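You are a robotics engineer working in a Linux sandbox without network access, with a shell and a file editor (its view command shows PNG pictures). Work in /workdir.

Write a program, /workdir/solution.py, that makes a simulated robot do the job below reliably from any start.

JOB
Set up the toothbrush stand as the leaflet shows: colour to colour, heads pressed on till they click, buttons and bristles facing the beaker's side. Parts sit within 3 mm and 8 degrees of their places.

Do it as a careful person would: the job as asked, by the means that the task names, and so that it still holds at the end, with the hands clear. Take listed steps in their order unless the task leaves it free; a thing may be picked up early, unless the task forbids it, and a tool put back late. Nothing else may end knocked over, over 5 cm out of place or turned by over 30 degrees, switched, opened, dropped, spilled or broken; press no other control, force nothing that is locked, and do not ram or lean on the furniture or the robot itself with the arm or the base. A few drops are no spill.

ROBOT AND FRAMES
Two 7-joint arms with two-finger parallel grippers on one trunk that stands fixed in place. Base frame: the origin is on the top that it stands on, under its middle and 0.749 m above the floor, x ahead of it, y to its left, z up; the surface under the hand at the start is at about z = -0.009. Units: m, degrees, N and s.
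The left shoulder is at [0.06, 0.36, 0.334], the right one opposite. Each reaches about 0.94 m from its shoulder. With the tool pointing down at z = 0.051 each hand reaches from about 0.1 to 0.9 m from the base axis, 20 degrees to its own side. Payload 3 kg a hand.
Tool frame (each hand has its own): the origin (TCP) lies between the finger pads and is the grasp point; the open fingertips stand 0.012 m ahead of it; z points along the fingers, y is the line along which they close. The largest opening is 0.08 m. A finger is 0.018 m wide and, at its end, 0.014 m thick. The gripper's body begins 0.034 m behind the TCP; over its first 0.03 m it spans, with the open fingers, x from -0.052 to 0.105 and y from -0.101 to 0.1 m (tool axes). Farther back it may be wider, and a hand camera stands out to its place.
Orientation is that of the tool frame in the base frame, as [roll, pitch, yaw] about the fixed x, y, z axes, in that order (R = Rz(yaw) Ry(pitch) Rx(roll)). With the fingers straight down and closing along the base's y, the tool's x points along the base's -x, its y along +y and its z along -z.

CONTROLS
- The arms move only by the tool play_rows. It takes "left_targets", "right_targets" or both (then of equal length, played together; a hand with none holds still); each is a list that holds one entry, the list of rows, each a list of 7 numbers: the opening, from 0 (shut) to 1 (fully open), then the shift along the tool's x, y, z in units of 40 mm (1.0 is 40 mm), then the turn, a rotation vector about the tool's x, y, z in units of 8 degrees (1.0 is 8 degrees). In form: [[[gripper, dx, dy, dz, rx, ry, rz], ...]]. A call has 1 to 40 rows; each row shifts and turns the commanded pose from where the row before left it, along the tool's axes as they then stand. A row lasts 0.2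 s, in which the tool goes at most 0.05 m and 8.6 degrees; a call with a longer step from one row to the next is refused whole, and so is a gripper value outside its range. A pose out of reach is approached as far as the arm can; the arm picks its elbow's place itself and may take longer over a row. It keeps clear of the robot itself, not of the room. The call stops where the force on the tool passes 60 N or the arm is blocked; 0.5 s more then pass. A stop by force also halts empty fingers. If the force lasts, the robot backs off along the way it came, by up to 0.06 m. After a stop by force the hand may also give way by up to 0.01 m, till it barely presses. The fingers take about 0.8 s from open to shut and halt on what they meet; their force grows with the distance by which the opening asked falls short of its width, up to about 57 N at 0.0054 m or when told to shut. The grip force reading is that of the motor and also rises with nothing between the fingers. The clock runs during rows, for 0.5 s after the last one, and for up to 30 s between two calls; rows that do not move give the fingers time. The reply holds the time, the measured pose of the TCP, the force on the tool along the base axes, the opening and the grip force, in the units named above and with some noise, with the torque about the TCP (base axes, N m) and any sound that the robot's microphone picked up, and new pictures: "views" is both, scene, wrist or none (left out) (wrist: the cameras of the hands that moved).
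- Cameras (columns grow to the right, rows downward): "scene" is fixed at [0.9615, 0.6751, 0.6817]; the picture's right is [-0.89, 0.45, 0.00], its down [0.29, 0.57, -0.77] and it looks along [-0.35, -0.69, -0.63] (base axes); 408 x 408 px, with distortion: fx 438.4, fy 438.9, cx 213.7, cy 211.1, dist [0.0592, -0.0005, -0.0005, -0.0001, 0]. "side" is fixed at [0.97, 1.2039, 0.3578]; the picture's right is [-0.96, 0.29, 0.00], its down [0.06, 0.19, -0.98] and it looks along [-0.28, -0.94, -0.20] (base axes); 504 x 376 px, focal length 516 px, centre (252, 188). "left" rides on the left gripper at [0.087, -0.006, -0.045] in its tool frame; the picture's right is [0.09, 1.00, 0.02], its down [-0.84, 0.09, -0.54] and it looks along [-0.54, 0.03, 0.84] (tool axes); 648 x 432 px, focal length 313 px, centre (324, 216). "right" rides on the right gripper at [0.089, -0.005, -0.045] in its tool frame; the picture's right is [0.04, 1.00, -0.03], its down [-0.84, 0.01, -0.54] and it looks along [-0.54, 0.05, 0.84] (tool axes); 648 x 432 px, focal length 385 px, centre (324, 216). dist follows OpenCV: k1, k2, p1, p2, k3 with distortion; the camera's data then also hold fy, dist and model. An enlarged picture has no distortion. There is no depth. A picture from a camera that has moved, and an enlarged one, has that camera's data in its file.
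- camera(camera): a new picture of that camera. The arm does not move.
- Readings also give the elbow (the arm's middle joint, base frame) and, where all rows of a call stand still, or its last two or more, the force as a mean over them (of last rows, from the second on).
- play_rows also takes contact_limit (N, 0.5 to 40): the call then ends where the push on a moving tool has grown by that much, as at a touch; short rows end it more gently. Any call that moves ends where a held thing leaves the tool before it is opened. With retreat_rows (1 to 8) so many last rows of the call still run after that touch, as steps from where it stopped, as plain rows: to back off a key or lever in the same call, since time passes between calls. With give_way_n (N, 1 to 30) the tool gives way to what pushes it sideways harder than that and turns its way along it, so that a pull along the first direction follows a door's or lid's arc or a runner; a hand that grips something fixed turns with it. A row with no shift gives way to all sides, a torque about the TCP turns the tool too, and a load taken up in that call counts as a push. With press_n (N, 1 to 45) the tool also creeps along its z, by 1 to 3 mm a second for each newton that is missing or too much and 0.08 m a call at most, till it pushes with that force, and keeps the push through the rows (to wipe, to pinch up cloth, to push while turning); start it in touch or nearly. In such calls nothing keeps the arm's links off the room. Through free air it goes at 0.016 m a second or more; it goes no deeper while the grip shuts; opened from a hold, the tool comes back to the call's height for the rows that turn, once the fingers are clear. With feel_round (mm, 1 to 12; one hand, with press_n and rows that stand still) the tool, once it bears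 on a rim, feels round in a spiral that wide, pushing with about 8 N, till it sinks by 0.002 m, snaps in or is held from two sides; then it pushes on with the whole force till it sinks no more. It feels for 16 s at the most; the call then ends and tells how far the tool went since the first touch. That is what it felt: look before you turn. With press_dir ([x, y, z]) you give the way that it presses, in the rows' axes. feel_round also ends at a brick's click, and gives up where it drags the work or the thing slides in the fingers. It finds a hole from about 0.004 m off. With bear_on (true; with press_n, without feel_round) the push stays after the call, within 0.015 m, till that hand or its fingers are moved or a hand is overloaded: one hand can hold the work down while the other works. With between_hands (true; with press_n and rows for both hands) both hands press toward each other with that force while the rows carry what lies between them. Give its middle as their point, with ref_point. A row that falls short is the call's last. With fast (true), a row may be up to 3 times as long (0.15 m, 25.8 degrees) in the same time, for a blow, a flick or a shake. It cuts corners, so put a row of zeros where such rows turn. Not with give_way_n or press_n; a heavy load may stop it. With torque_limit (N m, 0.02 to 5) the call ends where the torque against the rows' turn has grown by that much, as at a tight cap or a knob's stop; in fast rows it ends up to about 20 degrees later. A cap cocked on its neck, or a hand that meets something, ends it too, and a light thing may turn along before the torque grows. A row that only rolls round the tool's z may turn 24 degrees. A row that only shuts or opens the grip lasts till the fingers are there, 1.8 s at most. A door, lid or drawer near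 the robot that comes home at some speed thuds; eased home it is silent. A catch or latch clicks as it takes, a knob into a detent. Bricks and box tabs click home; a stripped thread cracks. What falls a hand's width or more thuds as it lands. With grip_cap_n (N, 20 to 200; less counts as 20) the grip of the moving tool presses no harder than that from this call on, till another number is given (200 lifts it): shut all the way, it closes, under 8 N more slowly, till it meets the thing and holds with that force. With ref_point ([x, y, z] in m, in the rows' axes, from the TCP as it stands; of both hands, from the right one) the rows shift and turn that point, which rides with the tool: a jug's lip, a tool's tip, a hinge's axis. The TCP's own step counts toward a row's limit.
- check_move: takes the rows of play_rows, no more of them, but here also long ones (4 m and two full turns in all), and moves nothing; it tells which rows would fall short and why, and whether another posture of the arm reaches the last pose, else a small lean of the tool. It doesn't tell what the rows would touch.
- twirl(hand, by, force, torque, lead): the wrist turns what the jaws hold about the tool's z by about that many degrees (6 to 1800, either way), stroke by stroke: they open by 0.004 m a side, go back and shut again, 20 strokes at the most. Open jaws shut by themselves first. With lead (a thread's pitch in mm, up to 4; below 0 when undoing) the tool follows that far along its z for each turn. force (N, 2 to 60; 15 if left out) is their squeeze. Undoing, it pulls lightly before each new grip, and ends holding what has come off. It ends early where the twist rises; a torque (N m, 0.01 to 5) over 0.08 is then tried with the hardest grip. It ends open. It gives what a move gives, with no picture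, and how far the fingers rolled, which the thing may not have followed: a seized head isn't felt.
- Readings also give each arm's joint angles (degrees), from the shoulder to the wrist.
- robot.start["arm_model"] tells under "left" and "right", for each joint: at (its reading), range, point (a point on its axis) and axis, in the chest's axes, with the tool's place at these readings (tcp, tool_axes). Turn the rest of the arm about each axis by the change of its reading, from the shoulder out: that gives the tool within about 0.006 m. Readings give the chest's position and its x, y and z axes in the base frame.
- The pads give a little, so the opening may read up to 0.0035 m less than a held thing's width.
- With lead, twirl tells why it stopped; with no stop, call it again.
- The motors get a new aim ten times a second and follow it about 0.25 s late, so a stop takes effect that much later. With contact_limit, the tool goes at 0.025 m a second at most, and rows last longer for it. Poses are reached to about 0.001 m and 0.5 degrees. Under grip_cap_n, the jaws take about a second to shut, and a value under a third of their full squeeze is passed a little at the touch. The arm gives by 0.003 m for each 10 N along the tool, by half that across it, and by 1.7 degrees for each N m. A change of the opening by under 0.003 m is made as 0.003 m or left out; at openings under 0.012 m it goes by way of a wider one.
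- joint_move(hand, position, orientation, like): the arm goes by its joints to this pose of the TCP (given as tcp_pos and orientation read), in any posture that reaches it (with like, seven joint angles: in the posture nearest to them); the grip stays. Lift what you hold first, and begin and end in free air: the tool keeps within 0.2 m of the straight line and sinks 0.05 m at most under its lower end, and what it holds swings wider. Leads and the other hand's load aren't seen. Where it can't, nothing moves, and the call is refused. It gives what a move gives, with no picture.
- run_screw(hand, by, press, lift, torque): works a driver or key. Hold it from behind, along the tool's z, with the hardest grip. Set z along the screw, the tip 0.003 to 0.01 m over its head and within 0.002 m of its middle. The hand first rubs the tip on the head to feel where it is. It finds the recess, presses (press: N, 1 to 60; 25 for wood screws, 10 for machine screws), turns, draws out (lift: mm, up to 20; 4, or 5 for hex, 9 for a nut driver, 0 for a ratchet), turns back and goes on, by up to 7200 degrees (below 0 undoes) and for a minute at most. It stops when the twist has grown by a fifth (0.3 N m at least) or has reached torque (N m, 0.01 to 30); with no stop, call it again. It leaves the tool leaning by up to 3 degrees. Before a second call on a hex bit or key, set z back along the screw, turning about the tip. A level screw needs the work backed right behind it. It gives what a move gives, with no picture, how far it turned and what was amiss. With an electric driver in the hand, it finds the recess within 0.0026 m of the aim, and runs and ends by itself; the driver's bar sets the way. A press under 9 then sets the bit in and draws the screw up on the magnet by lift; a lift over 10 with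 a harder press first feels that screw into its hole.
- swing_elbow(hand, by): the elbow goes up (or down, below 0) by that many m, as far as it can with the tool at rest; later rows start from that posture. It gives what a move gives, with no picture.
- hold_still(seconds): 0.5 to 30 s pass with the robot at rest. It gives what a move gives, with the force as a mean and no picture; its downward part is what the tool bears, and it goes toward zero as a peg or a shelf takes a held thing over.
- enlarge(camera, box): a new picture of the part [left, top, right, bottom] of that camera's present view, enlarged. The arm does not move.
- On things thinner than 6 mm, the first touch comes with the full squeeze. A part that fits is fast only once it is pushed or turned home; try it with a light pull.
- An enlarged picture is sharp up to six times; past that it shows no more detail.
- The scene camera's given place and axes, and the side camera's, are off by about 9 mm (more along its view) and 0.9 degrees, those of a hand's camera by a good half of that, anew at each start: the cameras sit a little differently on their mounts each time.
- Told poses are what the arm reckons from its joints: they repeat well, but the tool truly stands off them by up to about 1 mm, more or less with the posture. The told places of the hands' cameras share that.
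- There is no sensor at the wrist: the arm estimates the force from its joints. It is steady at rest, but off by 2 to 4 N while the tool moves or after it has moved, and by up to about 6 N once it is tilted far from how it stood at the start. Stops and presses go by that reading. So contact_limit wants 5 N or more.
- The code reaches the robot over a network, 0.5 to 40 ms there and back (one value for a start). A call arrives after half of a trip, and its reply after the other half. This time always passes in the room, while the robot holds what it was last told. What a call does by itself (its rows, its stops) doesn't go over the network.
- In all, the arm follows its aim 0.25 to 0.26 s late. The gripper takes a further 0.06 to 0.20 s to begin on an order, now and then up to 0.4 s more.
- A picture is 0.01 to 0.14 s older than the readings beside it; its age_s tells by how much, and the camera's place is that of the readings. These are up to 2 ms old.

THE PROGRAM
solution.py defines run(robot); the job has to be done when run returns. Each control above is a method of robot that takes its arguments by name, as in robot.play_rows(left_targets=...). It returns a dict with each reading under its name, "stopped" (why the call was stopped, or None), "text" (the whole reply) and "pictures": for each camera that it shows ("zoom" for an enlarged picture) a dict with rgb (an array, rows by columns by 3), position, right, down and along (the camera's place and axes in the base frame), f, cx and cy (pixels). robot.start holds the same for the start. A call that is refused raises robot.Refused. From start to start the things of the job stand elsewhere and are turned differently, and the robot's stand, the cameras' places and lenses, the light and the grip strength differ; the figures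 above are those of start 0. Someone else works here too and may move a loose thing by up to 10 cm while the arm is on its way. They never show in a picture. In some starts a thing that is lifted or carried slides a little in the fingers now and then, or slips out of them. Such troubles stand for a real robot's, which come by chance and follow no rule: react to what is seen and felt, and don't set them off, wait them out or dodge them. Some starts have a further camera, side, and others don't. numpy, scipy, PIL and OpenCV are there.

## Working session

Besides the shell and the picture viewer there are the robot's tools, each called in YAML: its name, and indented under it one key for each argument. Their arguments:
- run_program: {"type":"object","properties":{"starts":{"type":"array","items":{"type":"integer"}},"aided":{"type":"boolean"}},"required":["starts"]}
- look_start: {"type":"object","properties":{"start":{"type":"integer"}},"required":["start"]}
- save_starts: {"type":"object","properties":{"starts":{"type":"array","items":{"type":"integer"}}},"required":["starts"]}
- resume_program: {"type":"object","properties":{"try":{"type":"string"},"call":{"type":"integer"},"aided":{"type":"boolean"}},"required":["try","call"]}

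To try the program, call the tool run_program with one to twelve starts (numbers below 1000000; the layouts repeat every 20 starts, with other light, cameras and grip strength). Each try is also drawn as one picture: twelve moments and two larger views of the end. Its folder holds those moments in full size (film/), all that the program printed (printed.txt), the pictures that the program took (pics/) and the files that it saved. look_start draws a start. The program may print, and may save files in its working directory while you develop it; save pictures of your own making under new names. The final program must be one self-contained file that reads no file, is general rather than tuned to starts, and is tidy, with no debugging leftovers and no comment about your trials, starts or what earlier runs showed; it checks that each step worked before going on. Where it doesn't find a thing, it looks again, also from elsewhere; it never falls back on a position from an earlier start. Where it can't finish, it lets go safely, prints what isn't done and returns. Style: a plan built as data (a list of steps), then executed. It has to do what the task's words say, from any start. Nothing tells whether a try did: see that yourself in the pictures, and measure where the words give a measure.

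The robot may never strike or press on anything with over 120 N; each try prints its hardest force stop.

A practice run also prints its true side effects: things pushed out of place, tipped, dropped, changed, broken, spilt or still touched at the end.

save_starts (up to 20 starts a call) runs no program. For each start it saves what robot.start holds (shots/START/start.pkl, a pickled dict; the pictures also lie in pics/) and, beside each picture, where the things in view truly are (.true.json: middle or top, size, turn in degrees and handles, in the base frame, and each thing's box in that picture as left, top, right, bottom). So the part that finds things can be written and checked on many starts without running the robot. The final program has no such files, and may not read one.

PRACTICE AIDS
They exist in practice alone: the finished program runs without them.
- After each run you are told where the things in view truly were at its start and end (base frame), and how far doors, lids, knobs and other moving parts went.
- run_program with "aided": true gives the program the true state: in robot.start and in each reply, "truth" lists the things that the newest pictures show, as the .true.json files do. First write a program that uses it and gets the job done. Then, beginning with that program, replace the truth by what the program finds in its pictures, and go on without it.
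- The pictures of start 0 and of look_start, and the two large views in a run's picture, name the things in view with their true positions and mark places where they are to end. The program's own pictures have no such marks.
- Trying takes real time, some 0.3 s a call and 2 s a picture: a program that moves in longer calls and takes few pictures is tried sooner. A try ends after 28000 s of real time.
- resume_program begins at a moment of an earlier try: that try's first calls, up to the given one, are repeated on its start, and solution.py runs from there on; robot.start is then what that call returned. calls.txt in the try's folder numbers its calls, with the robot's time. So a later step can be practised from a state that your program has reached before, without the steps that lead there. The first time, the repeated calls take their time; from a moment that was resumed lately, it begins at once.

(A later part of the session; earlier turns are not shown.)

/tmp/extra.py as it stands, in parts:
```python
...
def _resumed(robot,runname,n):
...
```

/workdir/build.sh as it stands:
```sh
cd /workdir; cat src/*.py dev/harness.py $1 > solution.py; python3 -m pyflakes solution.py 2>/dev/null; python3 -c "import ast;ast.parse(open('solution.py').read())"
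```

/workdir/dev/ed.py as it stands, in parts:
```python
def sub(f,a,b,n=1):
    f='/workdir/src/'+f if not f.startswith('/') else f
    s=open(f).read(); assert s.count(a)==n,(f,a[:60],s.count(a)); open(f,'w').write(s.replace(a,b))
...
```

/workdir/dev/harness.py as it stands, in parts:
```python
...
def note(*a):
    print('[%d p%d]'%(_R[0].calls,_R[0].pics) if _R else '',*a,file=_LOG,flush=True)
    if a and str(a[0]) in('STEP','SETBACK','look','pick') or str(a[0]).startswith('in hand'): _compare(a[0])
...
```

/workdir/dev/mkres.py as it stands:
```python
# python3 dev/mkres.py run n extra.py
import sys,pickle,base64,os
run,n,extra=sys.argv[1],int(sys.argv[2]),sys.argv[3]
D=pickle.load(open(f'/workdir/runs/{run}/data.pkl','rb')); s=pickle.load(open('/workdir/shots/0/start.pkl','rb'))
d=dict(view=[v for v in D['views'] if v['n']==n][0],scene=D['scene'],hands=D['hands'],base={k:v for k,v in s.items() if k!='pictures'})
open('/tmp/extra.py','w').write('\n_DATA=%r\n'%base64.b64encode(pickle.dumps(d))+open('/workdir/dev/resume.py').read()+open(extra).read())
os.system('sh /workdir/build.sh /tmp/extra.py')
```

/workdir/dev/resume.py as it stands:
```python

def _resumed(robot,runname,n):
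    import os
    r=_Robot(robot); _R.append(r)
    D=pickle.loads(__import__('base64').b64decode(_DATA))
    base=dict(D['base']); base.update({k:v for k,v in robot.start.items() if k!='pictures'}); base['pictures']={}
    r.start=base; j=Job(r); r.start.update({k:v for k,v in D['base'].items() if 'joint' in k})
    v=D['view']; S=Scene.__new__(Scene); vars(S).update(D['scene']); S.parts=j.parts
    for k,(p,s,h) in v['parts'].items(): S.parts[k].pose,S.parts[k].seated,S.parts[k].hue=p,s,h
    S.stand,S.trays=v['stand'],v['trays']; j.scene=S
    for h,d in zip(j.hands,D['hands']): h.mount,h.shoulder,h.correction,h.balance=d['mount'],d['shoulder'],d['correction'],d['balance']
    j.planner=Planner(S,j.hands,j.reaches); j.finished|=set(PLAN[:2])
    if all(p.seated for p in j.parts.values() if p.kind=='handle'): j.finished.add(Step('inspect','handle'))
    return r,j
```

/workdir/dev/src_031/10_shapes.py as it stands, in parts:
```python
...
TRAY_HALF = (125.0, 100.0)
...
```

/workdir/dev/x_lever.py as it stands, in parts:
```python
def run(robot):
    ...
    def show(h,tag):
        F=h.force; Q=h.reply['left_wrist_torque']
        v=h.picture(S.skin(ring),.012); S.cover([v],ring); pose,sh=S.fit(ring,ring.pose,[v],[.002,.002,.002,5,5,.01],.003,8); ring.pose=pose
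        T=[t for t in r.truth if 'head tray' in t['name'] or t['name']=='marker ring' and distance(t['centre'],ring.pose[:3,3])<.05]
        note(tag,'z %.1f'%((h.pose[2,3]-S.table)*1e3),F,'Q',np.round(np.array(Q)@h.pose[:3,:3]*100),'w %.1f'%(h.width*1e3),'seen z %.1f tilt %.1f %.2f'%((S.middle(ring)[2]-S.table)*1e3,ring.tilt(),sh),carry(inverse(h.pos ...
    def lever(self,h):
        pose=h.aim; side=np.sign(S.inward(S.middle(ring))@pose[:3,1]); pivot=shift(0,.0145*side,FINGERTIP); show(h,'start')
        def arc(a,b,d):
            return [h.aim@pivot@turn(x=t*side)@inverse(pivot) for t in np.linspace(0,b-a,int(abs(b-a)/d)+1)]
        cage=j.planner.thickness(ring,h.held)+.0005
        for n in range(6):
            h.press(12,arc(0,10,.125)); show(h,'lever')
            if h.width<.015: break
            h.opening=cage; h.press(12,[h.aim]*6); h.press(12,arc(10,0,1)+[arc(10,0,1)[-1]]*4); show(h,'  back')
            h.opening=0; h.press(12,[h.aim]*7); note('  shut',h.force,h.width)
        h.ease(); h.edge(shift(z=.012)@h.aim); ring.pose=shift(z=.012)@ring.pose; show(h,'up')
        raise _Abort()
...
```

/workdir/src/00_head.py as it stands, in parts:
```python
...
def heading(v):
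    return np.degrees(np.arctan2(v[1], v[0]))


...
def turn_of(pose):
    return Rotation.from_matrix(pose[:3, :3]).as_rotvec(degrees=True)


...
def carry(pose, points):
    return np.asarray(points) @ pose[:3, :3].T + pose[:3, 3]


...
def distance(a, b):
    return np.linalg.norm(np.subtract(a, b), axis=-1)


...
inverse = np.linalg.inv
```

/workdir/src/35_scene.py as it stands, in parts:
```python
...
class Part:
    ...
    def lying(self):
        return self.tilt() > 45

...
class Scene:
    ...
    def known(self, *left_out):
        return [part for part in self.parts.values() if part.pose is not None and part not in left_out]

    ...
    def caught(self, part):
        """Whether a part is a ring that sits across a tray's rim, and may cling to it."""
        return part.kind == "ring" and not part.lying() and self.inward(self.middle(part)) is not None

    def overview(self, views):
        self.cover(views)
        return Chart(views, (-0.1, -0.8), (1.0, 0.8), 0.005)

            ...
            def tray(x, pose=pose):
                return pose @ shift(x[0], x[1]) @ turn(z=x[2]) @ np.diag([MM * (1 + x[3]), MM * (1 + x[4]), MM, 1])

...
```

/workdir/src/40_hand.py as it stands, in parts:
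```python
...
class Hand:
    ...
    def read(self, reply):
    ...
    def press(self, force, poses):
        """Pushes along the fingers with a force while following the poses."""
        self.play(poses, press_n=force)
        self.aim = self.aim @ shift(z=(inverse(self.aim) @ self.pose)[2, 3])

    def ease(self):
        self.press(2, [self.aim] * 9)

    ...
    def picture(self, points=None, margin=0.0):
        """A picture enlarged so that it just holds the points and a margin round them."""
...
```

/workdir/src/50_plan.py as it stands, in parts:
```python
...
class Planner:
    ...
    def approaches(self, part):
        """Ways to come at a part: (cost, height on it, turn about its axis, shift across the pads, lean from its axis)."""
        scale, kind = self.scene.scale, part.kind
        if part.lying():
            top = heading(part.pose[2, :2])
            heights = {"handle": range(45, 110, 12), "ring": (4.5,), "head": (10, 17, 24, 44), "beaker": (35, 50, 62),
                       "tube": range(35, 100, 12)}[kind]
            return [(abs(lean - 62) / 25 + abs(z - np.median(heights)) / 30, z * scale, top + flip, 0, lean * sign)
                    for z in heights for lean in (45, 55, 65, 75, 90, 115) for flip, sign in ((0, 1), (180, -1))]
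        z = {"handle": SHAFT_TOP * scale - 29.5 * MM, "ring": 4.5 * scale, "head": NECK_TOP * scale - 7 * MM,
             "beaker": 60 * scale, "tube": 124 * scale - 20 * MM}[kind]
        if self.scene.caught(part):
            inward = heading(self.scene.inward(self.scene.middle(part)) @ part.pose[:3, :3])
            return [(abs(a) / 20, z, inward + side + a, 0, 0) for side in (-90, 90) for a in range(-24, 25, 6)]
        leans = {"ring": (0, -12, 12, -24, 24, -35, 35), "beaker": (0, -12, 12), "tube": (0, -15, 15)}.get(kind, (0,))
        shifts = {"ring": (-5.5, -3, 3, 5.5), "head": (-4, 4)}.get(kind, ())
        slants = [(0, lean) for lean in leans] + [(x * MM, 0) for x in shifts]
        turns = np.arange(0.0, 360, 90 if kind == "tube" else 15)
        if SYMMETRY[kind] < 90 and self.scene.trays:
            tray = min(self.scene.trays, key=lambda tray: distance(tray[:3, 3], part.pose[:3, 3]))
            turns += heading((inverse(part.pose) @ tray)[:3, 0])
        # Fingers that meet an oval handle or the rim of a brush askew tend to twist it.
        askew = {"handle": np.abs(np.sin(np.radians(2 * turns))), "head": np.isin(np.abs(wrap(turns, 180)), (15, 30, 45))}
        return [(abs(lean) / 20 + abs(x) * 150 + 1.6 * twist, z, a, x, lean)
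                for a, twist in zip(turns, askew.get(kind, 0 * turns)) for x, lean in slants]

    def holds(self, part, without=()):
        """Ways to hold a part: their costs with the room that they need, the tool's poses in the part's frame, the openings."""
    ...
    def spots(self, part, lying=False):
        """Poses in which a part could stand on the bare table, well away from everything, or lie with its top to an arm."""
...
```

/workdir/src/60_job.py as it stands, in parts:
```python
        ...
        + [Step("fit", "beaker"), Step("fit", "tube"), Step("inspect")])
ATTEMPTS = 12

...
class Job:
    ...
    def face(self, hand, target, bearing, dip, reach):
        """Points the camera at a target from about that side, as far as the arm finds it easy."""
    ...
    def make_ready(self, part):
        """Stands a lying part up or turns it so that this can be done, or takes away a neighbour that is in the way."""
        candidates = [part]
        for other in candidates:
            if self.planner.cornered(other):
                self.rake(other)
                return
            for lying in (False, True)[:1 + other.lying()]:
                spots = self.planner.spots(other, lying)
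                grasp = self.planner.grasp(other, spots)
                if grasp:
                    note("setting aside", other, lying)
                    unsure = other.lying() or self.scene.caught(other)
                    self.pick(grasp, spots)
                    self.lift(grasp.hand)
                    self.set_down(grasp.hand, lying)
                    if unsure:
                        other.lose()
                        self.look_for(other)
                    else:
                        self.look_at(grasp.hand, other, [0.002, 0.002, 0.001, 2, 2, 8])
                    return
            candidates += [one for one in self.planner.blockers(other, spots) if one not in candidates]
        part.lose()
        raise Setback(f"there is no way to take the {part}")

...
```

```bash
cd /workdir && cat $(ls -d runs/*_start175 | tail -1)/log.txt | grep -v "TRUTH in hand" | sed 's/  */ /g' | cut -c1-220
```

```text
[3 p2] setting aside ring (purple) False
[6 p3] look ring (purple) 0.96 1.36 [-0.7 0.3 0.7] [-0.5 0.5 0. ]
[7 p3] pick ring (purple) left 2.1 [669.2 217.3 18.2] lean 0 turn -133 open 28.4
[10 p3] stopped stopped in row 5 (left hand): the force on the tool changed by as much as was asked; the commanded pose now lies on the row's line, as far along as the tool got
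[11 p3] gripped 19.3 of 21.4 0.0 
[12 p4] start z 15.5 [0.8 0.5 0.1] Q [ 6. 11. -7.] w 19.3 seen z 9.5 tilt 0.1 0.82 [ 0.3 -0.4 6. ] [([0.67, 0.216, 0.009], 113.0, 0), ([0.527, 0.219, 0.007], 69.0, 0)]
[15 p5] lever z 16.8 [ 0. -0.2 12.4] Q [-150. 36. -35.] w 19.3 seen z 10.4 tilt 6.0 0.81 [-0.1 -0.3 6.4] [([0.671, 0.217, 0.01], 113.0, 6), ([0.527, 0.219, 0.007], 69.0, 0)]
[18 p6] TRUTH moved brush head [0.478, 0.172, 0.04] 40.0 -> [0.481, 0.172, 0.04] 39.0 0
[18 p6] TRUTH moved brush head [0.551, 0.231, 0.04] 12.0 -> [0.554, 0.23, 0.04] 12.0 0
[18 p6] TRUTH moved brush head tray [0.525, 0.219, 0.007] 69.0 -> [0.528, 0.219, 0.007] 69.0 0
[18 p6] back z 15.5 [-0.8 2.9 11.3] Q [-23. 18. 7.] w 22.5 seen z 10.7 tilt 3.7 0.84 [0. 0.9 4.7] [([0.671, 0.217, 0.01], 113.0, 4), ([0.528, 0.219, 0.007], 69.0, 0)]
[19 p6] shut [-1.3 1.5 11.7] 0.0193
[22 p7] TRUTH moved travel toothpaste [0.441, 0.286, 0.068] 93.0 -> [0.445, 0.286, 0.068] 92.0 0
[22 p7] TRUTH moved brush head [0.503, 0.199, 0.04] 89.0 -> [0.506, 0.198, 0.04] 88.0 0
[22 p7] TRUTH moved brush head [0.54, 0.268, 0.04] 43.0 -> [0.544, 0.266, 0.04] 42.0 0
[22 p7] lever z 17.5 [-1. 0.8 12. ] Q [-80. 27. 19.] w 19.3 seen z 12.1 tilt 8.4 0.83 [-0.1 -0.4 5.5] [([0.672, 0.216, 0.012], 113.0, 9), ([0.529, 0.218, 0.007], 69.0, 0)]
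[25 p8] TRUTH moved brush head [0.554, 0.23, 0.04] 12.0 -> [0.556, 0.228, 0.04] 11.0 0
[25 p8] TRUTH moved brush head tray [0.528, 0.219, 0.007] 69.0 -> [0.53, 0.217, 0.007] 68.0 0
[25 p8] back z 15.4 [-3.2 2.4 12.2] Q [-6. 7. 0.] w 22.5 seen z 11.9 tilt 8.5 0.88 [-0.2 0.1 3.5] [([0.673, 0.214, 0.012], 113.0, 9), ([0.53, 0.217, 0.007], 68.0, 0)]
[26 p8] shut [-1.9 1.5 11.8] 0.0196
[28 p8] stopped stopped in row 40 (left hand): the force on the tool passed its limit at 60 N (the readings are from after the stop); the commanded pose is now the measured one
[29 p9] TRUTH moved travel toothpaste [0.445, 0.286, 0.068] 92.0 -> [0.451, 0.297, 0.068] 89.0 0
[29 p9] TRUTH moved brush head [0.481, 0.172, 0.04] 39.0 -> [0.479, 0.183, 0.04] 39.0 2
[29 p9] TRUTH moved brush head [0.506, 0.198, 0.04] 88.0 -> [0.506, 0.209, 0.04] 87.0 3
[29 p9] TRUTH moved brush head [0.556, 0.228, 0.04] 11.0 -> [0.557, 0.235, 0.04] 12.0 1
[29 p9] TRUTH moved brush head [0.544, 0.266, 0.04] 42.0 -> [0.549, 0.273, 0.04] 43.0 2
[29 p9] TRUTH moved brush head tray [0.53, 0.217, 0.007] 68.0 -> [0.531, 0.223, 0.007] 65.0 0
[29 p9] lever z 18.8 [0.2 0.4 5.4] Q [-30. 33. -35.] w 19.3 seen z 13.7 tilt 14.3 0.86 [-0.6 -0.2 5.1] [([0.674, 0.213, 0.013], 113.0, 14), ([0.531, 0.223, 0.007], 65.0, 0)]
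[32 p10] TRUTH moved travel toothpaste [0.451, 0.297, 0.068] 89.0 -> [0.458, 0.317, 0.068] 86.0 0
[32 p10] TRUTH moved brush head [0.479, 0.183, 0.04] 39.0 -> [0.478, 0.2, 0.04] 32.0 0
[32 p10] TRUTH moved brush head [0.506, 0.209, 0.04] 87.0 -> [0.506, 0.222, 0.04] 85.0 0
[32 p10] TRUTH moved brush head [0.557, 0.235, 0.04] 12.0 -> [0.559, 0.245, 0.04] 7.0 0
[32 p10] TRUTH moved brush head [0.549, 0.273, 0.04] 43.0 -> [0.554, 0.283, 0.04] 38.0 0
[32 p10] TRUTH moved brush head tray [0.531, 0.223, 0.007] 65.0 -> [0.532, 0.236, 0.007] 61.0 0
[32 p10] back z 15.2 [ 0.7 3.2 11.5] Q [-5. 36. -9.] w 23.0 seen z 13.4 tilt 10.7 0.43 [ 2.7 -0.5 1.7] [([0.681, 0.214, 0.012], 81.0, 60), ([0.532, 0.236, 0.007], 61.0, 0)]
[33 p10] shut [ 0.2 1.9 11.3] 0.0121
[36 p11] TRUTH moved travel toothpaste [0.458, 0.317, 0.068] 86.0 -> [0.461, 0.349, 0.014] 139.0 97
[36 p11] TRUTH moved brush head [0.478, 0.2, 0.04] 32.0 -> [0.481, 0.218, 0.016] 0.0 79
[36 p11] TRUTH moved brush head [0.506, 0.222, 0.04] 85.0 -> [0.512, 0.245, 0.011] -9.0 90
[36 p11] TRUTH moved brush head [0.559, 0.245, 0.04] 7.0 -> [0.56, 0.258, 0.012] -30.0 85
[36 p11] TRUTH moved brush head [0.554, 0.283, 0.04] 38.0 -> [0.56, 0.298, 0.016] -21.0 80
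[36 p11] TRUTH moved brush head tray [0.532, 0.236, 0.007] 61.0 -> [0.542, 0.272, 0.007] 45.0 0
[36 p11] lever z 16.4 [-0.1 0.7 10.4] Q [-89. 39. 1.] w 12.8 seen z 10.0 tilt 9.6 0.30 [2.7 3.8 5.9] [([0.685, 0.217, 0.011], 49.0, 81), ([0.542, 0.272, 0.007], 45.0, 0)]
[39 p12] TRUTH moved brush head [0.481, 0.218, 0.016] 0.0 -> [0.479, 0.219, 0.021] 1.0 77
[39 p12] TRUTH moved brush head [0.512, 0.245, 0.011] -9.0 -> [0.511, 0.246, 0.016] 19.0 89
[39 p12] TRUTH moved brush head [0.56, 0.258, 0.012] -30.0 -> [0.559, 0.259, 0.018] -30.0 85
[39 p12] TRUTH moved brush head [0.56, 0.298, 0.016] -21.0 -> [0.558, 0.298, 0.022] -19.0 80
[39 p12] TRUTH moved brush head tray [0.542, 0.272, 0.007] 45.0 -> [0.54, 0.273, 0.013] 45.0 2
[39 p12] up z 27.8 [ 1.1 0.6 -1.8] Q [-60. 28. -4.] w 12.4 seen z 20.6 tilt 7.7 0.30 [4.8 3.8 6.7] [([0.683, 0.217, 0.022], 49.0, 82), ([0.54, 0.273, 0.013], 45.0, 2)]
```

```bash
cd /workdir && python3 - <<'E'
s=open('dev/x_lever.py').read()
i=s.index("        for n in range(6)"); k=s.index("        h.ease(); h.edge")
s=s[:i]+'''        h.press(12,arc(0,13,.125)); show(h,'lever')
        h.opening=cage; h.press(12,[h.aim]*6); h.press(12,arc(13,-6,1)+[arc(13,-6,1)[-1]]*4); show(h,'  back')
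        h.opening=0; h.press(25,[h.aim]*7); show(h,'  shut')
        for n in range(10):
            a=turn_of(inverse(pose)@h.aim)[0]*side
            if a>22 or h.width<.015: break
            h.press(25,arc(a,a+4.8,.125)); show(h,'%.1f'%(turn_of(inverse(pose)@h.aim)[0]*side))
'''+s[k:]
open('dev/x_lever.py','w').write(s)
E
python3 dev/mkres.py 031_start175 57 dev/x_lever.py
```

```text
(no output)
```

resume_program:
  try: "031_start175"
  call: 238
  aided: true

```text
start 175: the program ran to its end; ended at 478 s after 38 calls; force stops 2, the hardest at 75 N; side effects: none; picture: runs/034_start175/film.png
truly, at the start (base frame, m): toothbrush stand middle [0.444, -0.059, 0.014], turned 92.0 degrees; toothbrush handle middle [0.381, -0.295, 0.08], turned -41.0 degrees; marker ring middle [0.544, 0.357, 0.004], turned 45.0 degrees; toothbrush handle middle [0.458, -0.283, 0.08], turned 33.0 degrees; marker ring middle [0.537, 0.142, 0.008], turned -143.0 degrees; toothbrush handle middle [0.419, -0.407, 0.08], turned 118.0 degrees; marker ring middle [0.669, 0.217, 0.009], turned 113.0 degrees; toothbrush handle middle [0.472, -0.408, 0.08], turned 165.0 degrees; marker ring middle [0.632, 0.23, 0.008], turned -48.0 degrees; rinsing beaker middle [0.551, -0.363, 0.043], turned 153.0 degrees; travel toothpaste middle [0.441, 0.286, 0.068], turned 93.0 degrees; brush head middle [0.478, 0.172, 0.04], turned 40.0 degrees; brush head middle [0.503, 0.199, 0.04], turned 89.0 degrees; brush head middle [0.551, 0.231, 0.04], turned 12.0 degrees; brush head middle [0.54, 0.268, 0.04], turned 43.0 degrees; brush head tray middle [0.525, 0.219, 0.007], turned 69.0 degrees
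truly, at the end (base frame, m): toothbrush stand middle [0.444, -0.059, 0.014], turned 92.0 degrees; toothbrush handle middle [0.406, -0.151, 0.085], turned 91.0 degrees; marker ring middle [0.406, -0.151, 0.136], turned 26.0 degrees; toothbrush handle middle [0.403, -0.09, 0.085], turned 92.0 degrees; marker ring middle [0.403, -0.091, 0.136], turned -128.0 degrees; toothbrush handle middle [0.401, -0.03, 0.085], turned 92.0 degrees; marker ring middle [0.677, 0.208, 0.02], turned 109.0 degrees; toothbrush handle middle [0.399, 0.031, 0.085], turned 92.0 degrees; marker ring middle [0.4, 0.031, 0.136], turned -77.0 degrees; rinsing beaker middle [0.551, -0.363, 0.043], turned 153.0 degrees; travel toothpaste middle [0.467, 0.363, 0.056], turned 129.0 degrees; brush head middle [0.478, 0.171, 0.014], turned -75.0 degrees; brush head middle [0.514, 0.164, 0.014], turned 76.0 degrees; brush head middle [0.559, 0.198, 0.016], turned -9.0 degrees; brush head middle [0.523, 0.258, 0.018], turned 125.0 degrees; brush head tray middle [0.534, 0.231, 0.013], turned 59.0 degrees
```

```bash
cd /workdir && cat $(ls -d runs/*_start175 | tail -1)/log.txt | grep -v "TRUTH" | sed 's/  */ /g' | cut -c1-220; python3 dev/mkres.py 031_start193 57 dev/x_lever.py
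```

```text
[3 p2] setting aside ring (purple) False
[6 p3] look ring (purple) 0.95 1.36 [-0.7 0.3 0.8] [-0.5 0.6 0. ]
[7 p3] pick ring (purple) left 2.1 [669.1 217.3 18.2] lean 0 turn -133 open 28.4
[10 p3] stopped stopped in row 5 (left hand): the force on the tool changed by as much as was asked; the commanded pose now lies on the row's line, as far along as the tool got
[11 p3] gripped 19.3 of 21.4 0.0 
[12 p4] start z 15.5 [0.5 1.5 0.8] Q [-1. 9. 1.] w 19.3 seen z 9.5 tilt 0.2 0.85 [-0.5 -0. 6. ] [([0.67, 0.216, 0.009], 113.0, 0), ([0.526, 0.219, 0.007], 69.0, 0)]
[16 p5] lever z 17.7 [-3.5 0.6 13.3] Q [-120. 21. -5.] w 19.4 seen z 11.5 tilt 7.2 0.89 [-0.4 -0.1 6.3] [([0.671, 0.217, 0.011], 113.0, 7), ([0.527, 0.219, 0.007], 69.0, 0)]
[19 p6] back z 14.4 [-3.2 2.3 12.9] Q [15. 26. 3.] w 22.1 seen z 11.4 tilt 5.2 0.81 [0.2 0.2 3. ] [([0.673, 0.216, 0.011], 113.0, 5), ([0.529, 0.218, 0.007], 69.0, 0)]
[21 p7] shut z 14.3 [-6.7 2.2 25.2] Q [-2. 24. 8.] w 19.6 seen z 11.0 tilt 5.0 0.85 [-0.4 0. 3.3] [([0.674, 0.215, 0.011], 113.0, 5), ([0.53, 0.218, 0.007], 68.0, 0)]
[23 p8] -1.2 z 14.6 [-2.6 1.4 25.7] Q [-109. 25. -25.] w 19.8 seen z 11.3 tilt 7.0 0.85 [-0.6 0.1 3.3] [([0.674, 0.215, 0.011], 113.0, 7), ([0.531, 0.218, 0.007], 68.0, 0)]
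[25 p9] 3.6 z 16.0 [-3.5 2.2 25.9] Q [-63. 15. 21.] w 19.4 seen z 12.2 tilt 7.9 0.83 [-0.3 -0.2 3.8] [([0.675, 0.215, 0.012], 113.0, 8), ([0.531, 0.217, 0.007], 68.0, 0)]
[27 p10] 8.4 z 17.0 [-2.7 1.9 25.8] Q [-85. 8. 25.] w 19.4 seen z 12.7 tilt 8.8 0.82 [-0.6 -0.5 4.3] [([0.675, 0.215, 0.012], 113.0, 9), ([0.532, 0.217, 0.007], 68.0, 0)]
[28 p10] stopped stopped in row 20 (left hand): the force on the tool passed its limit at 75 N (the readings are from after the stop); the commanded pose is now the measured one
[29 p11] 9.9 z 19.0 [ 1.7 -0.2 0.5] Q [-39. 39. -30.] w 19.3 seen z 13.8 tilt 14.5 0.85 [-0.8 -0.4 5.4] [([0.675, 0.215, 0.013], 113.0, 15), ([0.532, 0.229, 0.007], 63.0, 0)]
[30 p11] stopped stopped in row 28 (left hand): the force on the tool passed its limit at 60 N (the readings are from after the stop); the commanded pose is now the measured one
[31 p12] 12.7 z 20.7 [ 3.8 -0.6 1.3] Q [-75. 46. -43.] w 20.0 seen z 12.8 tilt 28.0 0.97 [7. 0.4 7.9] [([0.677, 0.21, 0.012], 112.0, 28), ([0.534, 0.229, 0.007], 61.0, 0)]
[33 p13] 17.5 z 19.4 [ 7. -2.9 24.9] Q [-108. 10. -48.] w 19.6 seen z 13.2 tilt 28.8 0.58 [9.6 6.6 4.1] [([0.684, 0.207, 0.012], 115.0, 29), ([0.54, 0.214, 0.007], 66.0, 0)]
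[35 p14] 22.3 z 20.9 [-1.8 1.4 30. ] Q [-121. 16. -41.] w 19.6 seen z 13.9 tilt 31.5 0.59 [10. 6.7 4.5] [([0.684, 0.209, 0.013], 113.0, 34), ([0.54, 0.215, 0.007], 66.0, 0)]
[38 p15] up z 31.7 [ 1.9 -1.1 -2.9] Q [ 2. -19. -3.] w 18.7 seen z 21.6 tilt 30.7 0.78 [ 8. -0.4 10.9] [([0.677, 0.209, 0.02], 109.0, 38), ([0.534, 0.232, 0.012], 58.0, 2)]
```

resume_program:
  try: "031_start193"
  call: 242
  aided: true

```text
start 193: the program ran to its end; ended at 455 s after 36 calls; force stops 0; side effects: brush tray b is still touched; brush ring orange is still touched; picture: runs/035_start193/film.png
truly, at the start (base frame, m): toothbrush stand middle [0.471, 0.031, 0.01], turned 103.0 degrees; toothbrush handle middle [0.532, -0.158, 0.075], turned 60.0 degrees; marker ring middle [0.507, 0.299, 0.004], turned -46.0 degrees; toothbrush handle middle [0.429, -0.278, 0.075], turned -93.0 degrees; marker ring middle [0.566, 0.418, 0.005], turned 10.0 degrees; toothbrush handle middle [0.465, -0.173, 0.075], turned -155.0 degrees; marker ring middle [0.542, 0.376, 0.004], turned 70.0 degrees; toothbrush handle middle [0.542, -0.263, 0.075], turned -129.0 degrees; marker ring middle [0.405, 0.445, 0.0], turned -38.0 degrees; rinsing beaker middle [0.612, -0.282, 0.038], turned 113.0 degrees; travel toothpaste middle [0.465, 0.451, 0.059], turned 7.0 degrees; brush head middle [0.463, 0.24, 0.035], turned 87.0 degrees; brush head middle [0.445, 0.275, 0.035], turned 141.0 degrees; brush head middle [0.477, 0.312, 0.035], turned 73.0 degrees; brush head middle [0.446, 0.353, 0.035], turned 157.0 degrees; brush head tray middle [0.458, 0.298, 0.003], turned 100.0 degrees
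truly, at the end (base frame, m): toothbrush stand middle [0.471, 0.031, 0.01], turned 103.0 degrees; toothbrush handle middle [0.45, -0.064, 0.079], turned 104.0 degrees; marker ring middle [0.451, -0.064, 0.129], turned -121.0 degrees; toothbrush handle middle [0.437, -0.006, 0.079], turned 103.0 degrees; marker ring middle [0.568, 0.418, 0.019], turned 12.0 degrees; toothbrush handle middle [0.425, 0.051, 0.079], turned 100.0 degrees; marker ring middle [0.425, 0.05, 0.129], turned 64.0 degrees; toothbrush handle middle [0.412, 0.108, 0.079], turned 101.0 degrees; marker ring middle [0.412, 0.108, 0.129], turned -175.0 degrees; rinsing beaker middle [0.612, -0.282, 0.038], turned 113.0 degrees; travel toothpaste middle [0.465, 0.451, 0.059], turned 7.0 degrees; brush head middle [0.459, 0.244, 0.039], turned 84.0 degrees; brush head middle [0.442, 0.279, 0.039], turned 138.0 degrees; brush head middle [0.475, 0.315, 0.04], turned 71.0 degrees; brush head middle [0.5, 0.582, 0.031], turned 179.0 degrees; brush head tray middle [0.457, 0.303, 0.007], turned 99.0 degrees
```

```bash
cd /workdir && cat $(ls -d runs/*_start193 | tail -1)/log.txt | grep -v "TRUTH" | sed 's/  */ /g' | cut -c1-220
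```

```text
[3 p2] setting aside ring (orange) False
[6 p3] look ring (orange) 0.97 1.36 [ 0. 0.5 -1.2] [ 1.1 0.3 -0. ]
[7 p3] pick ring (orange) left 2.5 [566.4 417.8 15.2] lean 0 turn 114 open 27.8
[10 p3] stopped stopped in row 5 (left hand): the force on the tool changed by as much as was asked; the commanded pose now lies on the row's line, as far along as the tool got
[11 p3] gripped 18.9 of 20.8 0.0 
[12 p4] start z 15.7 [ 1.2 -0.3 1.6] Q [-3. 3. 4.] w 18.9 seen z 9.1 tilt 0.3 0.84 [-0.4 -0.1 6.7] [([0.567, 0.418, 0.005], 10.0, 0), ([0.459, 0.298, 0.003], 100.0, 0)]
[16 p5] lever z 17.8 [ 1.6 -3.2 12.1] Q [133. 39. -3.] w 19.2 seen z 10.3 tilt 5.1 0.92 [-0.1 0.3 7.7] [([0.568, 0.419, 0.007], 10.0, 5), ([0.459, 0.299, 0.003], 100.0, 0)]
[19 p6] back z 14.5 [-1.5 -0.8 12.3] Q [ -9. 32. -24.] w 21.5 seen z 10.7 tilt 2.3 0.93 [ 0.1 -0.7 3.9] [([0.57, 0.42, 0.007], 10.0, 2), ([0.461, 0.301, 0.003], 100.0, 0)]
[21 p7] shut z 14.4 [-4.4 -2.1 27.2] Q [ 26. 27. -21.] w 19.2 seen z 10.4 tilt 2.1 0.84 [-0.2 -0.3 4.1] [([0.571, 0.42, 0.007], 10.0, 2), ([0.462, 0.301, 0.003], 100.0, 0)]
[23 p8] -1.2 z 15.0 [ 0.4 -2.1 24.5] Q [ 60. 40. -21.] w 19.2 seen z 10.4 tilt 2.7 0.86 [-0.7 -0.2 4.6] [([0.572, 0.42, 0.007], 10.0, 3), ([0.462, 0.301, 0.003], 100.0, 0)]
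[25 p9] 3.6 z 15.9 [-0.3 0.2 25. ] Q [116. 28. -42.] w 19.2 seen z 10.8 tilt 4.7 0.90 [-0.9 -0. 5.1] [([0.572, 0.42, 0.008], 10.0, 5), ([0.463, 0.302, 0.003], 100.0, 0)]
[27 p10] 8.4 z 17.0 [-1. -0.4 26.7] Q [ 92. 27. -42.] w 19.2 seen z 11.5 tilt 5.9 0.86 [-0.7 0.2 5.6] [([0.572, 0.42, 0.008], 10.0, 6), ([0.463, 0.302, 0.003], 100.0, 0)]
[29 p11] 13.2 z 18.1 [ 1.4 -1.7 25.4] Q [104. 21. -28.] w 19.2 seen z 12.0 tilt 6.6 0.91 [-0.8 0.2 6.4] [([0.573, 0.42, 0.008], 9.0, 7), ([0.463, 0.302, 0.003], 100.0, 0)]
[31 p12] 18.0 z 19.2 [-1.3 -1.9 28.6] Q [ 73. 20. -17.] w 20.0 seen z 12.4 tilt 7.7 0.95 [-0.8 0.1 7.2] [([0.573, 0.42, 0.009], 9.0, 8), ([0.463, 0.303, 0.003], 99.0, 0)]
[33 p13] 22.8 z 20.9 [-1.7 -0.6 28.7] Q [ 73. 20. -11.] w 20.0 seen z 13.9 tilt 14.2 0.94 [-0.6 0.2 7.7] [([0.574, 0.42, 0.01], 12.0, 14), ([0.463, 0.304, 0.003], 99.0, 0)]
[36 p14] up z 29.8 [ 2.2 -0.4 -2. ] Q [38. 37. 3.] w 20.0 seen z 22.5 tilt 17.2 0.95 [-0.8 -0.1 7.9] [([0.568, 0.418, 0.019], 12.0, 17), ([0.457, 0.303, 0.007], 99.0, 2)]
```

```bash
cd /workdir && for r in 025_start135 024_start133 022_start133 021_start133; do echo == $r; grep -v "panel\|head (\|tray 0\|follow\|sits\|in hand \[" runs/$r/log.txt | sed 's/  */ /g' | cut -c1-150 | awk '/levered/{f=1} f' | head -48; done
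```

```text
== 025_start135
[15 p3] levered [669.4 218.3 18. ] [-4.7 -0.8 12.2] [0.5, 0.53, 0.01] 0.0198
[18 p3] trial 0.0 [-1.2 0.5 -2.2] 0.0198
[26 p3] levered [670.8 217. 19.1] [-1.2 -0.1 11.3] [0.41, -0.01, 0.29] 0.0198
[29 p3] trial 4.5 [-3.7 -0.9 -0.1] 0.0198
[30 p3] STEP fit ring purple 1 455.1 351.4
[30 p3] SETBACK a hand is not free
[35 p4] TRUTH moved brush head [0.478, 0.173, 0.04] 40.0 -> [0.481, 0.173, 0.04] 38.0 0
[35 p4] TRUTH moved brush head [0.503, 0.199, 0.04] 89.0 -> [0.506, 0.198, 0.04] 86.0 0
[35 p4] TRUTH moved brush head [0.551, 0.231, 0.04] 12.0 -> [0.556, 0.228, 0.04] 10.0 0
[35 p4] TRUTH moved brush head [0.54, 0.268, 0.04] 43.0 -> [0.546, 0.265, 0.04] 40.0 0
[35 p4] TRUTH moved brush head tray [0.525, 0.219, 0.007] 69.0 -> [0.53, 0.217, 0.007] 66.0 0
[35 p4] TRUTH moved travel toothpaste [0.441, 0.287, 0.068] 93.0 -> [0.449, 0.287, 0.068] 90.0 0
[35 p4] in hand 0.84 [-0.4 0.2 -5.9] [ 5.6 -2.8 0. ] w 19.8
 TRUTH off by 6: marker ring [0.65, 0.37, 0.04] 114.0 8
 TRUTH off by 8: travel toothpaste [0.449, 0.287, 0.068] 90.0 0
 TRUTH off by 5: brush head [0.506, 0.198, 0.04] 86.0 0
 TRUTH off by 6: brush head [0.556, 0.228, 0.04] 10.0 0
 TRUTH off by 7: brush head [0.546, 0.265, 0.04] 40.0 0
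[39 p4] STEP fit ring purple 2 467.6 351.4
[51 p8] ring (purple) 1.01 0.97 [651.2 367. -0.2] 1.0
[52 p9] closer 0.86 [651.7 366.8 -1.4] 1.0
[57 p10] look ring (purple) 0.95 1.36 [-0. 0.3 0.7] [0.5 1.7 0. ]
[58 p10] pick ring (purple) left 1.0 [652. 366.8 13.8] lean 0 turn 176 open 28.5
[61 p10] gripped 20.1 of 21.5 0.0 
[65 p11] in hand 0.88 [-0.7 -0.4 0.4] [-0.2 0.4 -0. ] w 20.1
[65 p11] handle 0.88 [-0.1 -0.3 0.2]
[67 p11] lowered [-0.6 0. -0.2] [-1.6 0.3 0. ]
[70 p12] look ring (purple) 0.99 0.89 [ 0.4 0.3 -0. ] [-0.1 0.4 -0.2]
== 024_start133
[38 p6] levered [566.5 416.3 14.5] [-0.2 -0.7 12.3] [-0.41, 1.17, -0.02] 0.0203
[41 p6] trial 0.0 [-0.3 -0.5 0.7] 0.0203
[49 p6] levered [567.3 417.3 15.8] [-1.7 1. 13.2] [-0.17, 0.5, 0.05] 0.0203
[51 p6] stopped stopped in row 15 (left hand): the held thing left the tool; the commanded pose is now the measured one
[52 p6] trial 7.2 [-0.5 0.4 -0.1] 0.0
[53 p6] STEP fit ring orange 2 475.7 344.6
[53 p6] SETBACK a hand is not free
[55 p6] STEP fit ring orange 3 478.5 344.6
[58 p7] TRUTH moved brush head [0.463, 0.24, 0.035] 87.0 -> [0.48, 0.253, 0.035] 84.0 0
[58 p7] TRUTH moved brush head [0.445, 0.275, 0.035] 141.0 -> [0.464, 0.288, 0.035] 138.0 0
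[58 p7] TRUTH moved brush head [0.477, 0.312, 0.035] 73.0 -> [0.498, 0.324, 0.035] 71.0 0
[58 p7] TRUTH moved marker ring [0.566, 0.418, 0.005] 10.0 -> [0.592, 0.424, 0.008] 7.0 8
[61 p8] TRUTH moved brush head tray [0.458, 0.298, 0.003] 100.0 -> [0.478, 0.31, 0.003] 98.0 0
[68 p11] closer 0.81 [495.6 323.9 0.1] 1.0
[69 p12] closer 0.77 [477.2 252.6 0.4] 1.0
[70 p13] closer 0.84 [461.7 287. -0. ] 1.0
[70 p13] ring (orange) 1.17 0.94 [591.6 424.2 3.2] 0.99
[71 p14] closer 0.94 [591.5 424.1 4.6] 0.99
[72 p14] setting aside ring (orange) False
[75 p15] look ring (orange) 0.97 1.24 [ 0.8 0.7 -0.4] [ 8.3 -2.9 -0. ]
[76 p15] pick ring (orange) left 1.7 [591.8 423.6 18.1] lean 0 turn 109 open 28.0
[80 p15] gripped 20.3 of 21.0 0.0 
[84 p15] levered [591.6 422.4 15.9] [ 0.2 0.7 11.6] [-0.27, 0.56, -0.09] 0.0203
[87 p15] trial 0.0 [-0.3 2.2 -0.2] 0.0199
[95 p15] levered [592.1 423. 15.6] [-2.2 1.2 13.3] [-0.2, 0.46, -0.16] 0.0195
[98 p15] trial 5.1 [-0.5 1.5 2.7] 0.0195
[99 p15] STEP fit ring orange 4 601.1 344.6
[99 p15] SETBACK a hand is not free
[104 p16] TRUTH moved brush head [0.48, 0.253, 0.035] 84.0 -> [0.483, 0.252, 0.035] 84.0 0
[104 p16] TRUTH moved brush head tray [0.478, 0.31, 0.003] 98.0 -> [0.481, 0.309, 0.003] 98.0 0
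[104 p16] in hand 0.96 [-2.1 -0.2 -2.6] [ 0.2 12.3 0. ] w 19.5
 TRUTH off by 5: brush head [0.483, 0.252, 0.035] 84.0 0
 TRUTH off by 4: brush head [0.466, 0.287, 0.035] 138.0 0
 TRUTH off by 4: brush head [0.5, 0.323, 0.035] 71.0 0
[108 p16] STEP fit ring orange 5 614.2 344.6
[120 p20] tray 1.00 [481.3 309.2 5.5]
[120 p20] ring (orange) 1.28 0.86 [589.5 160.2 -4.2] 1.0
[121 p21] closer 0.93 [589.1 160.7 -2.4] 1.0
[125 p22] look ring (orange) 0.97 1.36 [-0. 0.3 0.1] [0.5 1.5 0. ]
[126 p22] pick ring (orange) left 0.5 [589.8 160.5 10. ] lean 0 turn -172 open 27.8
[129 p22] gripped 20.3 of 20.8 0.0 
[133 p23] in hand 0.95 [-1.2 -0.3 0.3] [0.1 0.9 0. ] w 20.3
[133 p23] handle 0.90 [-0. -0.5 0. ]
[135 p23] lowered [-0.8 -0.2 -0.8] [1.1 0.4 0.5]
[138 p24] look ring (orange) 0.94 0.98 [0.8 0.3 0.3] [-0.1 0.4 -0. ]
== 022_start133
[38 p6] levered [-3.8 -1.4 12.2] [-0.47, 1.03, -0.04] 0.0203
[43 p8] TRUTH moved brush head [0.463, 0.24, 0.035] 87.0 -> [0.466, 0.242, 0.041] 86.0 3
[43 p8] TRUTH moved brush head [0.445, 0.275, 0.035] 141.0 -> [0.448, 0.278, 0.04] 140.0 3
[43 p8] TRUTH moved brush head [0.477, 0.312, 0.035] 73.0 -> [0.481, 0.314, 0.042] 73.0 3
[43 p8] TRUTH moved brush head tray [0.458, 0.298, 0.003] 100.0 -> [0.464, 0.3, 0.009] 100.0 3
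[43 p8] left behind 563 100.59666 133.50247
[46 p8] STEP fit ring orange 2 427.3 344.6
[49 p9] TRUTH moved brush head [0.466, 0.242, 0.041] 86.0 -> [0.491, 0.241, 0.007] 99.0 87
[49 p9] TRUTH moved brush head [0.448, 0.278, 0.04] 140.0 -> [0.435, 0.272, 0.035] 140.0 0
[49 p9] TRUTH moved brush head [0.481, 0.314, 0.042] 73.0 -> [0.468, 0.308, 0.035] 73.0 0
[52 p10] TRUTH moved brush head tray [0.464, 0.3, 0.009] 100.0 -> [0.449, 0.294, 0.003] 100.0 0
[59 p13] closer 0.84 [433.5 270.5 0.2] 1.0
[60 p14] closer 0.25 [440.1 281.8 2. ] 1.0
[61 p15] closer 0.77 [465.7 308.2 -0. ] 1.0
[61 p15] ring (orange) 1.22 0.97 [558.2 412.8 2. ] 1.0
[62 p16] closer 0.89 [558.5 412.9 2.6] 1.0
[63 p16] setting aside ring (orange) False
[66 p17] look ring (orange) 0.98 1.36 [-0.2 0.6 0.1] [1.6 0.4 0. ]
 TRUTH off by 70: brush head [0.491, 0.241, 0.007] 99.0 87
[67 p17] pick ring (orange) left 4.2 [558.5 413.2 16.8] lean 0 turn -64 open 27.8
[71 p17] gripped 19.5 of 20.8 0.0 
[75 p17] levered [-1.5 -1.2 13.7] [-0.23, 0.32, 0.22] 0.0199
[80 p19] TRUTH moved brush head [0.491, 0.241, 0.007] 99.0 -> [0.496, 0.245, 0.013] 98.0 85
[80 p19] TRUTH moved brush head [0.435, 0.272, 0.035] 140.0 -> [0.44, 0.275, 0.041] 139.0 2
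[80 p19] TRUTH moved brush head [0.468, 0.308, 0.035] 73.0 -> [0.473, 0.31, 0.042] 71.0 2
[80 p19] TRUTH moved brush head tray [0.449, 0.294, 0.003] 100.0 -> [0.454, 0.297, 0.01] 99.0 2
[80 p19] left behind 634 48.6672 35.516495
[83 p19] STEP fit ring orange 3 501.3 344.6
[87 p20] TRUTH moved brush head [0.496, 0.245, 0.013] 98.0 -> [0.484, 0.242, 0.007] 98.0 87
[87 p20] TRUTH moved brush head [0.44, 0.275, 0.041] 139.0 -> [0.428, 0.273, 0.035] 139.0 0
[87 p20] TRUTH moved brush head [0.473, 0.31, 0.042] 71.0 -> [0.462, 0.309, 0.035] 71.0 0
[93 p22] TRUTH moved brush head tray [0.454, 0.297, 0.01] 99.0 -> [0.442, 0.295, 0.003] 99.0 0
[96 p23] ring (orange) 1.21 0.98 [553.9 411. 3.3] 0.99
[97 p24] closer 0.89 [553.9 411.3 4.5] 0.99
[98 p24] setting aside ring (orange) False
[101 p25] look ring (orange) 1.00 1.36 [-0.1 1. 0. ] [ 5.8 -0.5 0. ]
 TRUTH off by 64: brush head [0.484, 0.242, 0.007] 98.0 87
 TRUTH off by 6: brush head [0.428, 0.273, 0.035] 139.0 0
[102 p25] pick ring (orange) left 3.3 [553.9 411.2 18.5] lean 0 turn -63 open 27.7
[106 p25] gripped 19.5 of 20.7 0.0 
[107 p25] stopped stopped in row 34 (left hand): the force on the tool passed its limit at 70 N (the readings are from after the stop); the commanded 
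[107 p25] levered [-0.9 0.4 1.8] [0.02, 0.04, 0.2] 0.0195
[110 p26] TRUTH moved brush head [0.484, 0.242, 0.007] 98.0 -> [0.482, 0.244, 0.008] 96.0 87
[110 p26] TRUTH moved brush head [0.428, 0.273, 0.035] 139.0 -> [0.427, 0.277, 0.035] 138.0 0
[110 p26] TRUTH moved brush head tray [0.442, 0.295, 0.003] 99.0 -> [0.441, 0.298, 0.003] 98.0 0
[112 p27] TRUTH moved brush head [0.482, 0.244, 0.008] 96.0 -> [0.49, 0.246, 0.016] 97.0 84
[112 p27] TRUTH moved brush head [0.427, 0.277, 0.035] 138.0 -> [0.433, 0.278, 0.041] 138.0 3
[112 p27] TRUTH moved brush head [0.462, 0.309, 0.035] 71.0 -> [0.467, 0.312, 0.043] 71.0 3
== 021_start133
[39 p7] levered 0.85 5.542746728474241 5.241067416640281 [ -4.3 10.1 -55.9] [-2.1 -1.8 13.2] [-0.25, 1.25, 0.04] 0.0203
[41 p7] resync [0. 0.9 5.7] [ 0.1 0.1 -0.3] [ 8.7 21.4 -14.5 145.5 -10.2 -0.1 -59. ]
[42 p7] STEP fit ring orange 2 420.5 344.6
[43 p7] setting aside ring (orange) False
[46 p8] TRUTH moved brush head tray [0.458, 0.298, 0.003] 100.0 -> [0.449, 0.293, 0.003] 100.0 0
[46 p8] TRUTH moved brush head [0.463, 0.24, 0.035] 87.0 -> [0.453, 0.236, 0.035] 87.0 0
[46 p8] TRUTH moved brush head [0.445, 0.275, 0.035] 141.0 -> [0.469, 0.285, 0.007] 101.0 87
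[46 p8] TRUTH moved brush head [0.477, 0.312, 0.035] 73.0 -> [0.512, 0.309, 0.007] 93.0 87
[46 p8] look ring (orange) 0.29 0.88 [-5. -2.7 0. ] [ 1. -1.5 0. ]
 TRUTH off by 10: marker ring [0.558, 0.412, 0.007] 10.0 3
 TRUTH off by 8: brush head [0.453, 0.236, 0.035] 87.0 0
 TRUTH off by 39: brush head [0.469, 0.285, 0.007] 101.0 87
 TRUTH off by 46: brush head [0.512, 0.309, 0.007] 93.0 87
[46 p8] SETBACK the ring (orange) is not where it was
[47 p8] STEP fit ring orange 3 425.4 344.6
[60 p13] closer 0.82 [450.4 235.7 -0.2] 1.0
[60 p13] ring (orange) 1.22 0.97 [557.8 411.8 1.5] 1.0
[61 p14] closer 0.93 [558.2 412. 2.3] 1.0
[63 p16] closer -0.01 [464.9 194.8 10.6] -0.07
[64 p16] setting aside ring (orange) False
[67 p17] look ring (orange) 0.98 1.36 [-0.1 0.6 -0. ] [1.3 0.3 0. ]
[68 p17] pick ring (orange) left 3.9 [558.1 412.3 16.3] lean 0 turn -64 open 27.8
[72 p17] gripped 19.5 of 20.8 0.0 
[77 p18] TRUTH moved brush head [0.469, 0.285, 0.007] 101.0 -> [0.471, 0.287, 0.007] 100.0 87
[77 p18] levered 0.93 6.907133469051656 6.282347371797526 [ 2.6 -8.6 -56.3] [-0.6 1.1 14.4] [-0.47, 0.3, 0.0] 0.0199
[79 p18] resync [ 0.5 -0.9 5.8] [-0. -0.1 0.4] [ 19.9 21.6 -19.2 146.7 18.4 -0.4 99.4]
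[80 p18] STEP fit ring orange 4 495.6 344.6
[86 p18] setting aside tube False
[89 p19] TRUTH moved brush head tray [0.449, 0.293, 0.003] 100.0 -> [0.446, 0.292, 0.003] 100.0 0
[89 p19] TRUTH moved brush head [0.453, 0.236, 0.035] 87.0 -> [0.45, 0.235, 0.035] 87.0 0
[89 p19] TRUTH moved brush head [0.471, 0.287, 0.007] 100.0 -> [0.466, 0.285, 0.007] 101.0 87
[89 p19] TRUTH moved brush head [0.512, 0.309, 0.007] 93.0 -> [0.509, 0.308, 0.007] 92.0 87
[89 p19] TRUTH moved marker ring [0.558, 0.412, 0.007] 10.0 -> [0.555, 0.41, 0.009] 10.0 6
[89 p19] look tube 0.97 0.62 [-0.4 0.5 0.7] [-0.1 -0.1 -0. ]
[90 p19] pick tube left 0.3 [464.7 450.2 102.2] lean 0 turn -0 open 51.8
[93 p19] gripped 42.1 of 42.7 0.0 
[97 p20] in hand 0.97 [-0.9 -0.3 -1.5] [0. 0.9 1. ] w 42.1
[102 p21] look tube 0.96 0.83 [-0.2 -0.5 -0.9] [-0. -0.1 1.1]
[102 p21] STEP fit ring orange 5 521.9 344.6
[103 p21] setting aside ring (orange) False
[106 p22] look ring (orange) 0.97 1.36 [-4.2 -4.5 1.1] [1.5 5.1 0. ]
[107 p22] pick ring (orange) left 1.4 [556. 409. 18.] lean 0 turn 118 open 27.8
[111 p22] gripped 19.5 of 20.8 0.0 
[116 p23] levered 0.87 11.504608505509713 11.698928460534981 [ -7.1 4.7 -56.4] [ 0. -1. 11.2] [-0.31, 0.53, -0.07] 0.0195
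[117 p23] resync [0.1 0.7 5. ] [0. 0.1 0.1] [ 122.6 -36.7 -136.1 134.4 -88.2 25.8 -1.2]
[121 p24] TRUTH moved brush head tray [0.446, 0.292, 0.003] 100.0 -> [0.432, 0.176, 0.028] 47.0 9
[121 p24] TRUTH moved brush head [0.45, 0.235, 0.035] 87.0 -> [0.322, 0.191, 0.036] 22.0 95
[121 p24] TRUTH moved brush head [0.466, 0.285, 0.007] 101.0 -> [0.344, 0.213, 0.032] 61.0 86
```

```bash
cd /workdir && cat > /tmp/e.py <<'E'
exec(open('/workdir/dev/ed.py').read())
sub('35_scene.py','''    def overview(self, views):''','''    def nearest_tray(self, part):
        return min(self.trays, key=lambda tray: distance(tray[:3, 3], part.pose[:3, 3]))

    def riders(self, ring):
        """The tall parts that a jerk of the tray would topple, if the ring is caught on it."""
        tall = [part for part in self.known() if part.kind != "ring" and not part.seated and not part.lying()]
        return [part for part in tall if self.caught(ring)
                and np.all(np.abs(carry(inverse(self.nearest_tray(ring)), part.pose[:3, 3])[:2]) < np.add(TRAY_HALF, 38))]

    def overview(self, views):''')
sub('50_plan.py','''            tray = min(self.scene.trays, key=lambda tray: distance(tray[:3, 3], part.pose[:3, 3]))
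            turns += heading((inverse(part.pose) @ tray)[:3, 0])
''','''            turns += heading((inverse(part.pose) @ self.scene.nearest_tray(part))[:3, 0])
''')
sub('60_job.py','''        candidates = [part]
''','''        candidates = sorted(self.scene.riders(part), key=lambda rider: self.planner.holds(rider)[0].min()) or [part]
''')
sub('60_job.py','ATTEMPTS = 12','ATTEMPTS = 15')
E
python3 /tmp/e.py; cat > dev/x_riders.py <<'E'

def run(robot):
    r,j=_resumed(robot,0,0); S=j.scene
    ring=[p for p in S.known() if S.caught(p)][0]
    for _ in range(8):
        if S.riders(ring): note('spots',len(j.planner.spots(ring))//12); j.make_ready(ring)
    h=j.hands[0]; j.face(h,ring.pose[:3,3],0,80,.5); h.picture(); note('done')
E
python3 dev/mkres.py 031_start175 57 dev/x_riders.py; grep -n -B3 -A25 "def prop" dev/src_016/*.py | cut -d- -f3- | head -70
```

```text
                blockers.remove(other)
        return blockers

dev/src_016/50_plan.py:187:    def props(self, helper, tray, hand):
        """Poses in which one hand's shut fingers rest on a tray beside the other hand, the best first."""
        spots = carry(tray, grid(np.linspace(-96, 96, 9), np.linspace(-72, 72, 7), [(TRAY_FLOOR - TRAY_RIM) / MM]))
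        tips, poses, costs = finger_corners(SHUT), [], []
        for spot, lean, roll in itertools.product(spots, (0, 20, 35), range(0, 360, 30)):
            pose = turn(z=heading(spot - helper.shoulder)) @ turn(y=-lean) @ turn(z=roll) @ TOOL_DOWN
            poses.append(shift(*spot - UP * carry(pose, tips)[:, 2].min()) @ pose)
            costs.append(25 * distance(spot, hand.pose[:3, 3]) + lean / 40)
        poses = np.array(poses)
        wrist, forearm = helper.posture(poses)[:2]
        other_wrist, other_forearm = hand.posture(hand.pose)[:2]
        arms = [distance(wrist - a * forearm, other_wrist - b * other_forearm) for a in (0, 0.15) for b in (0, 0.15)]
        costs += self.arm_cost(helper, poses) + crowding(np.min(arms, 0), 0.28, 0.2)
        other = np.concatenate([grid(*np.linspace(*box, 5).T) for box in hand_boxes(hand.width)])
        other = np.concatenate([carry(shift(z=z) @ hand.pose, other) for z in (0, 0.03)])
        best = np.argsort(costs)[:400]
        poses = poses[best]
        costs = (costs[best] + self.room_cost(poses, SHUT, self.scene.things(hand.load))
                 + crowding(gaps(poses, other, hand_boxes(SHUT) + [[-0.02], [0.02]]), 0.035, 0.015))
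        return poses[np.argsort(costs)][np.sort(costs) < BARRED]

    def boxes(self, hand):
        """Boxes round a hand and what it holds."""
        boxes = hand_boxes(max(hand.width, hand.opening))
        if not hand.load:
            return boxes
```

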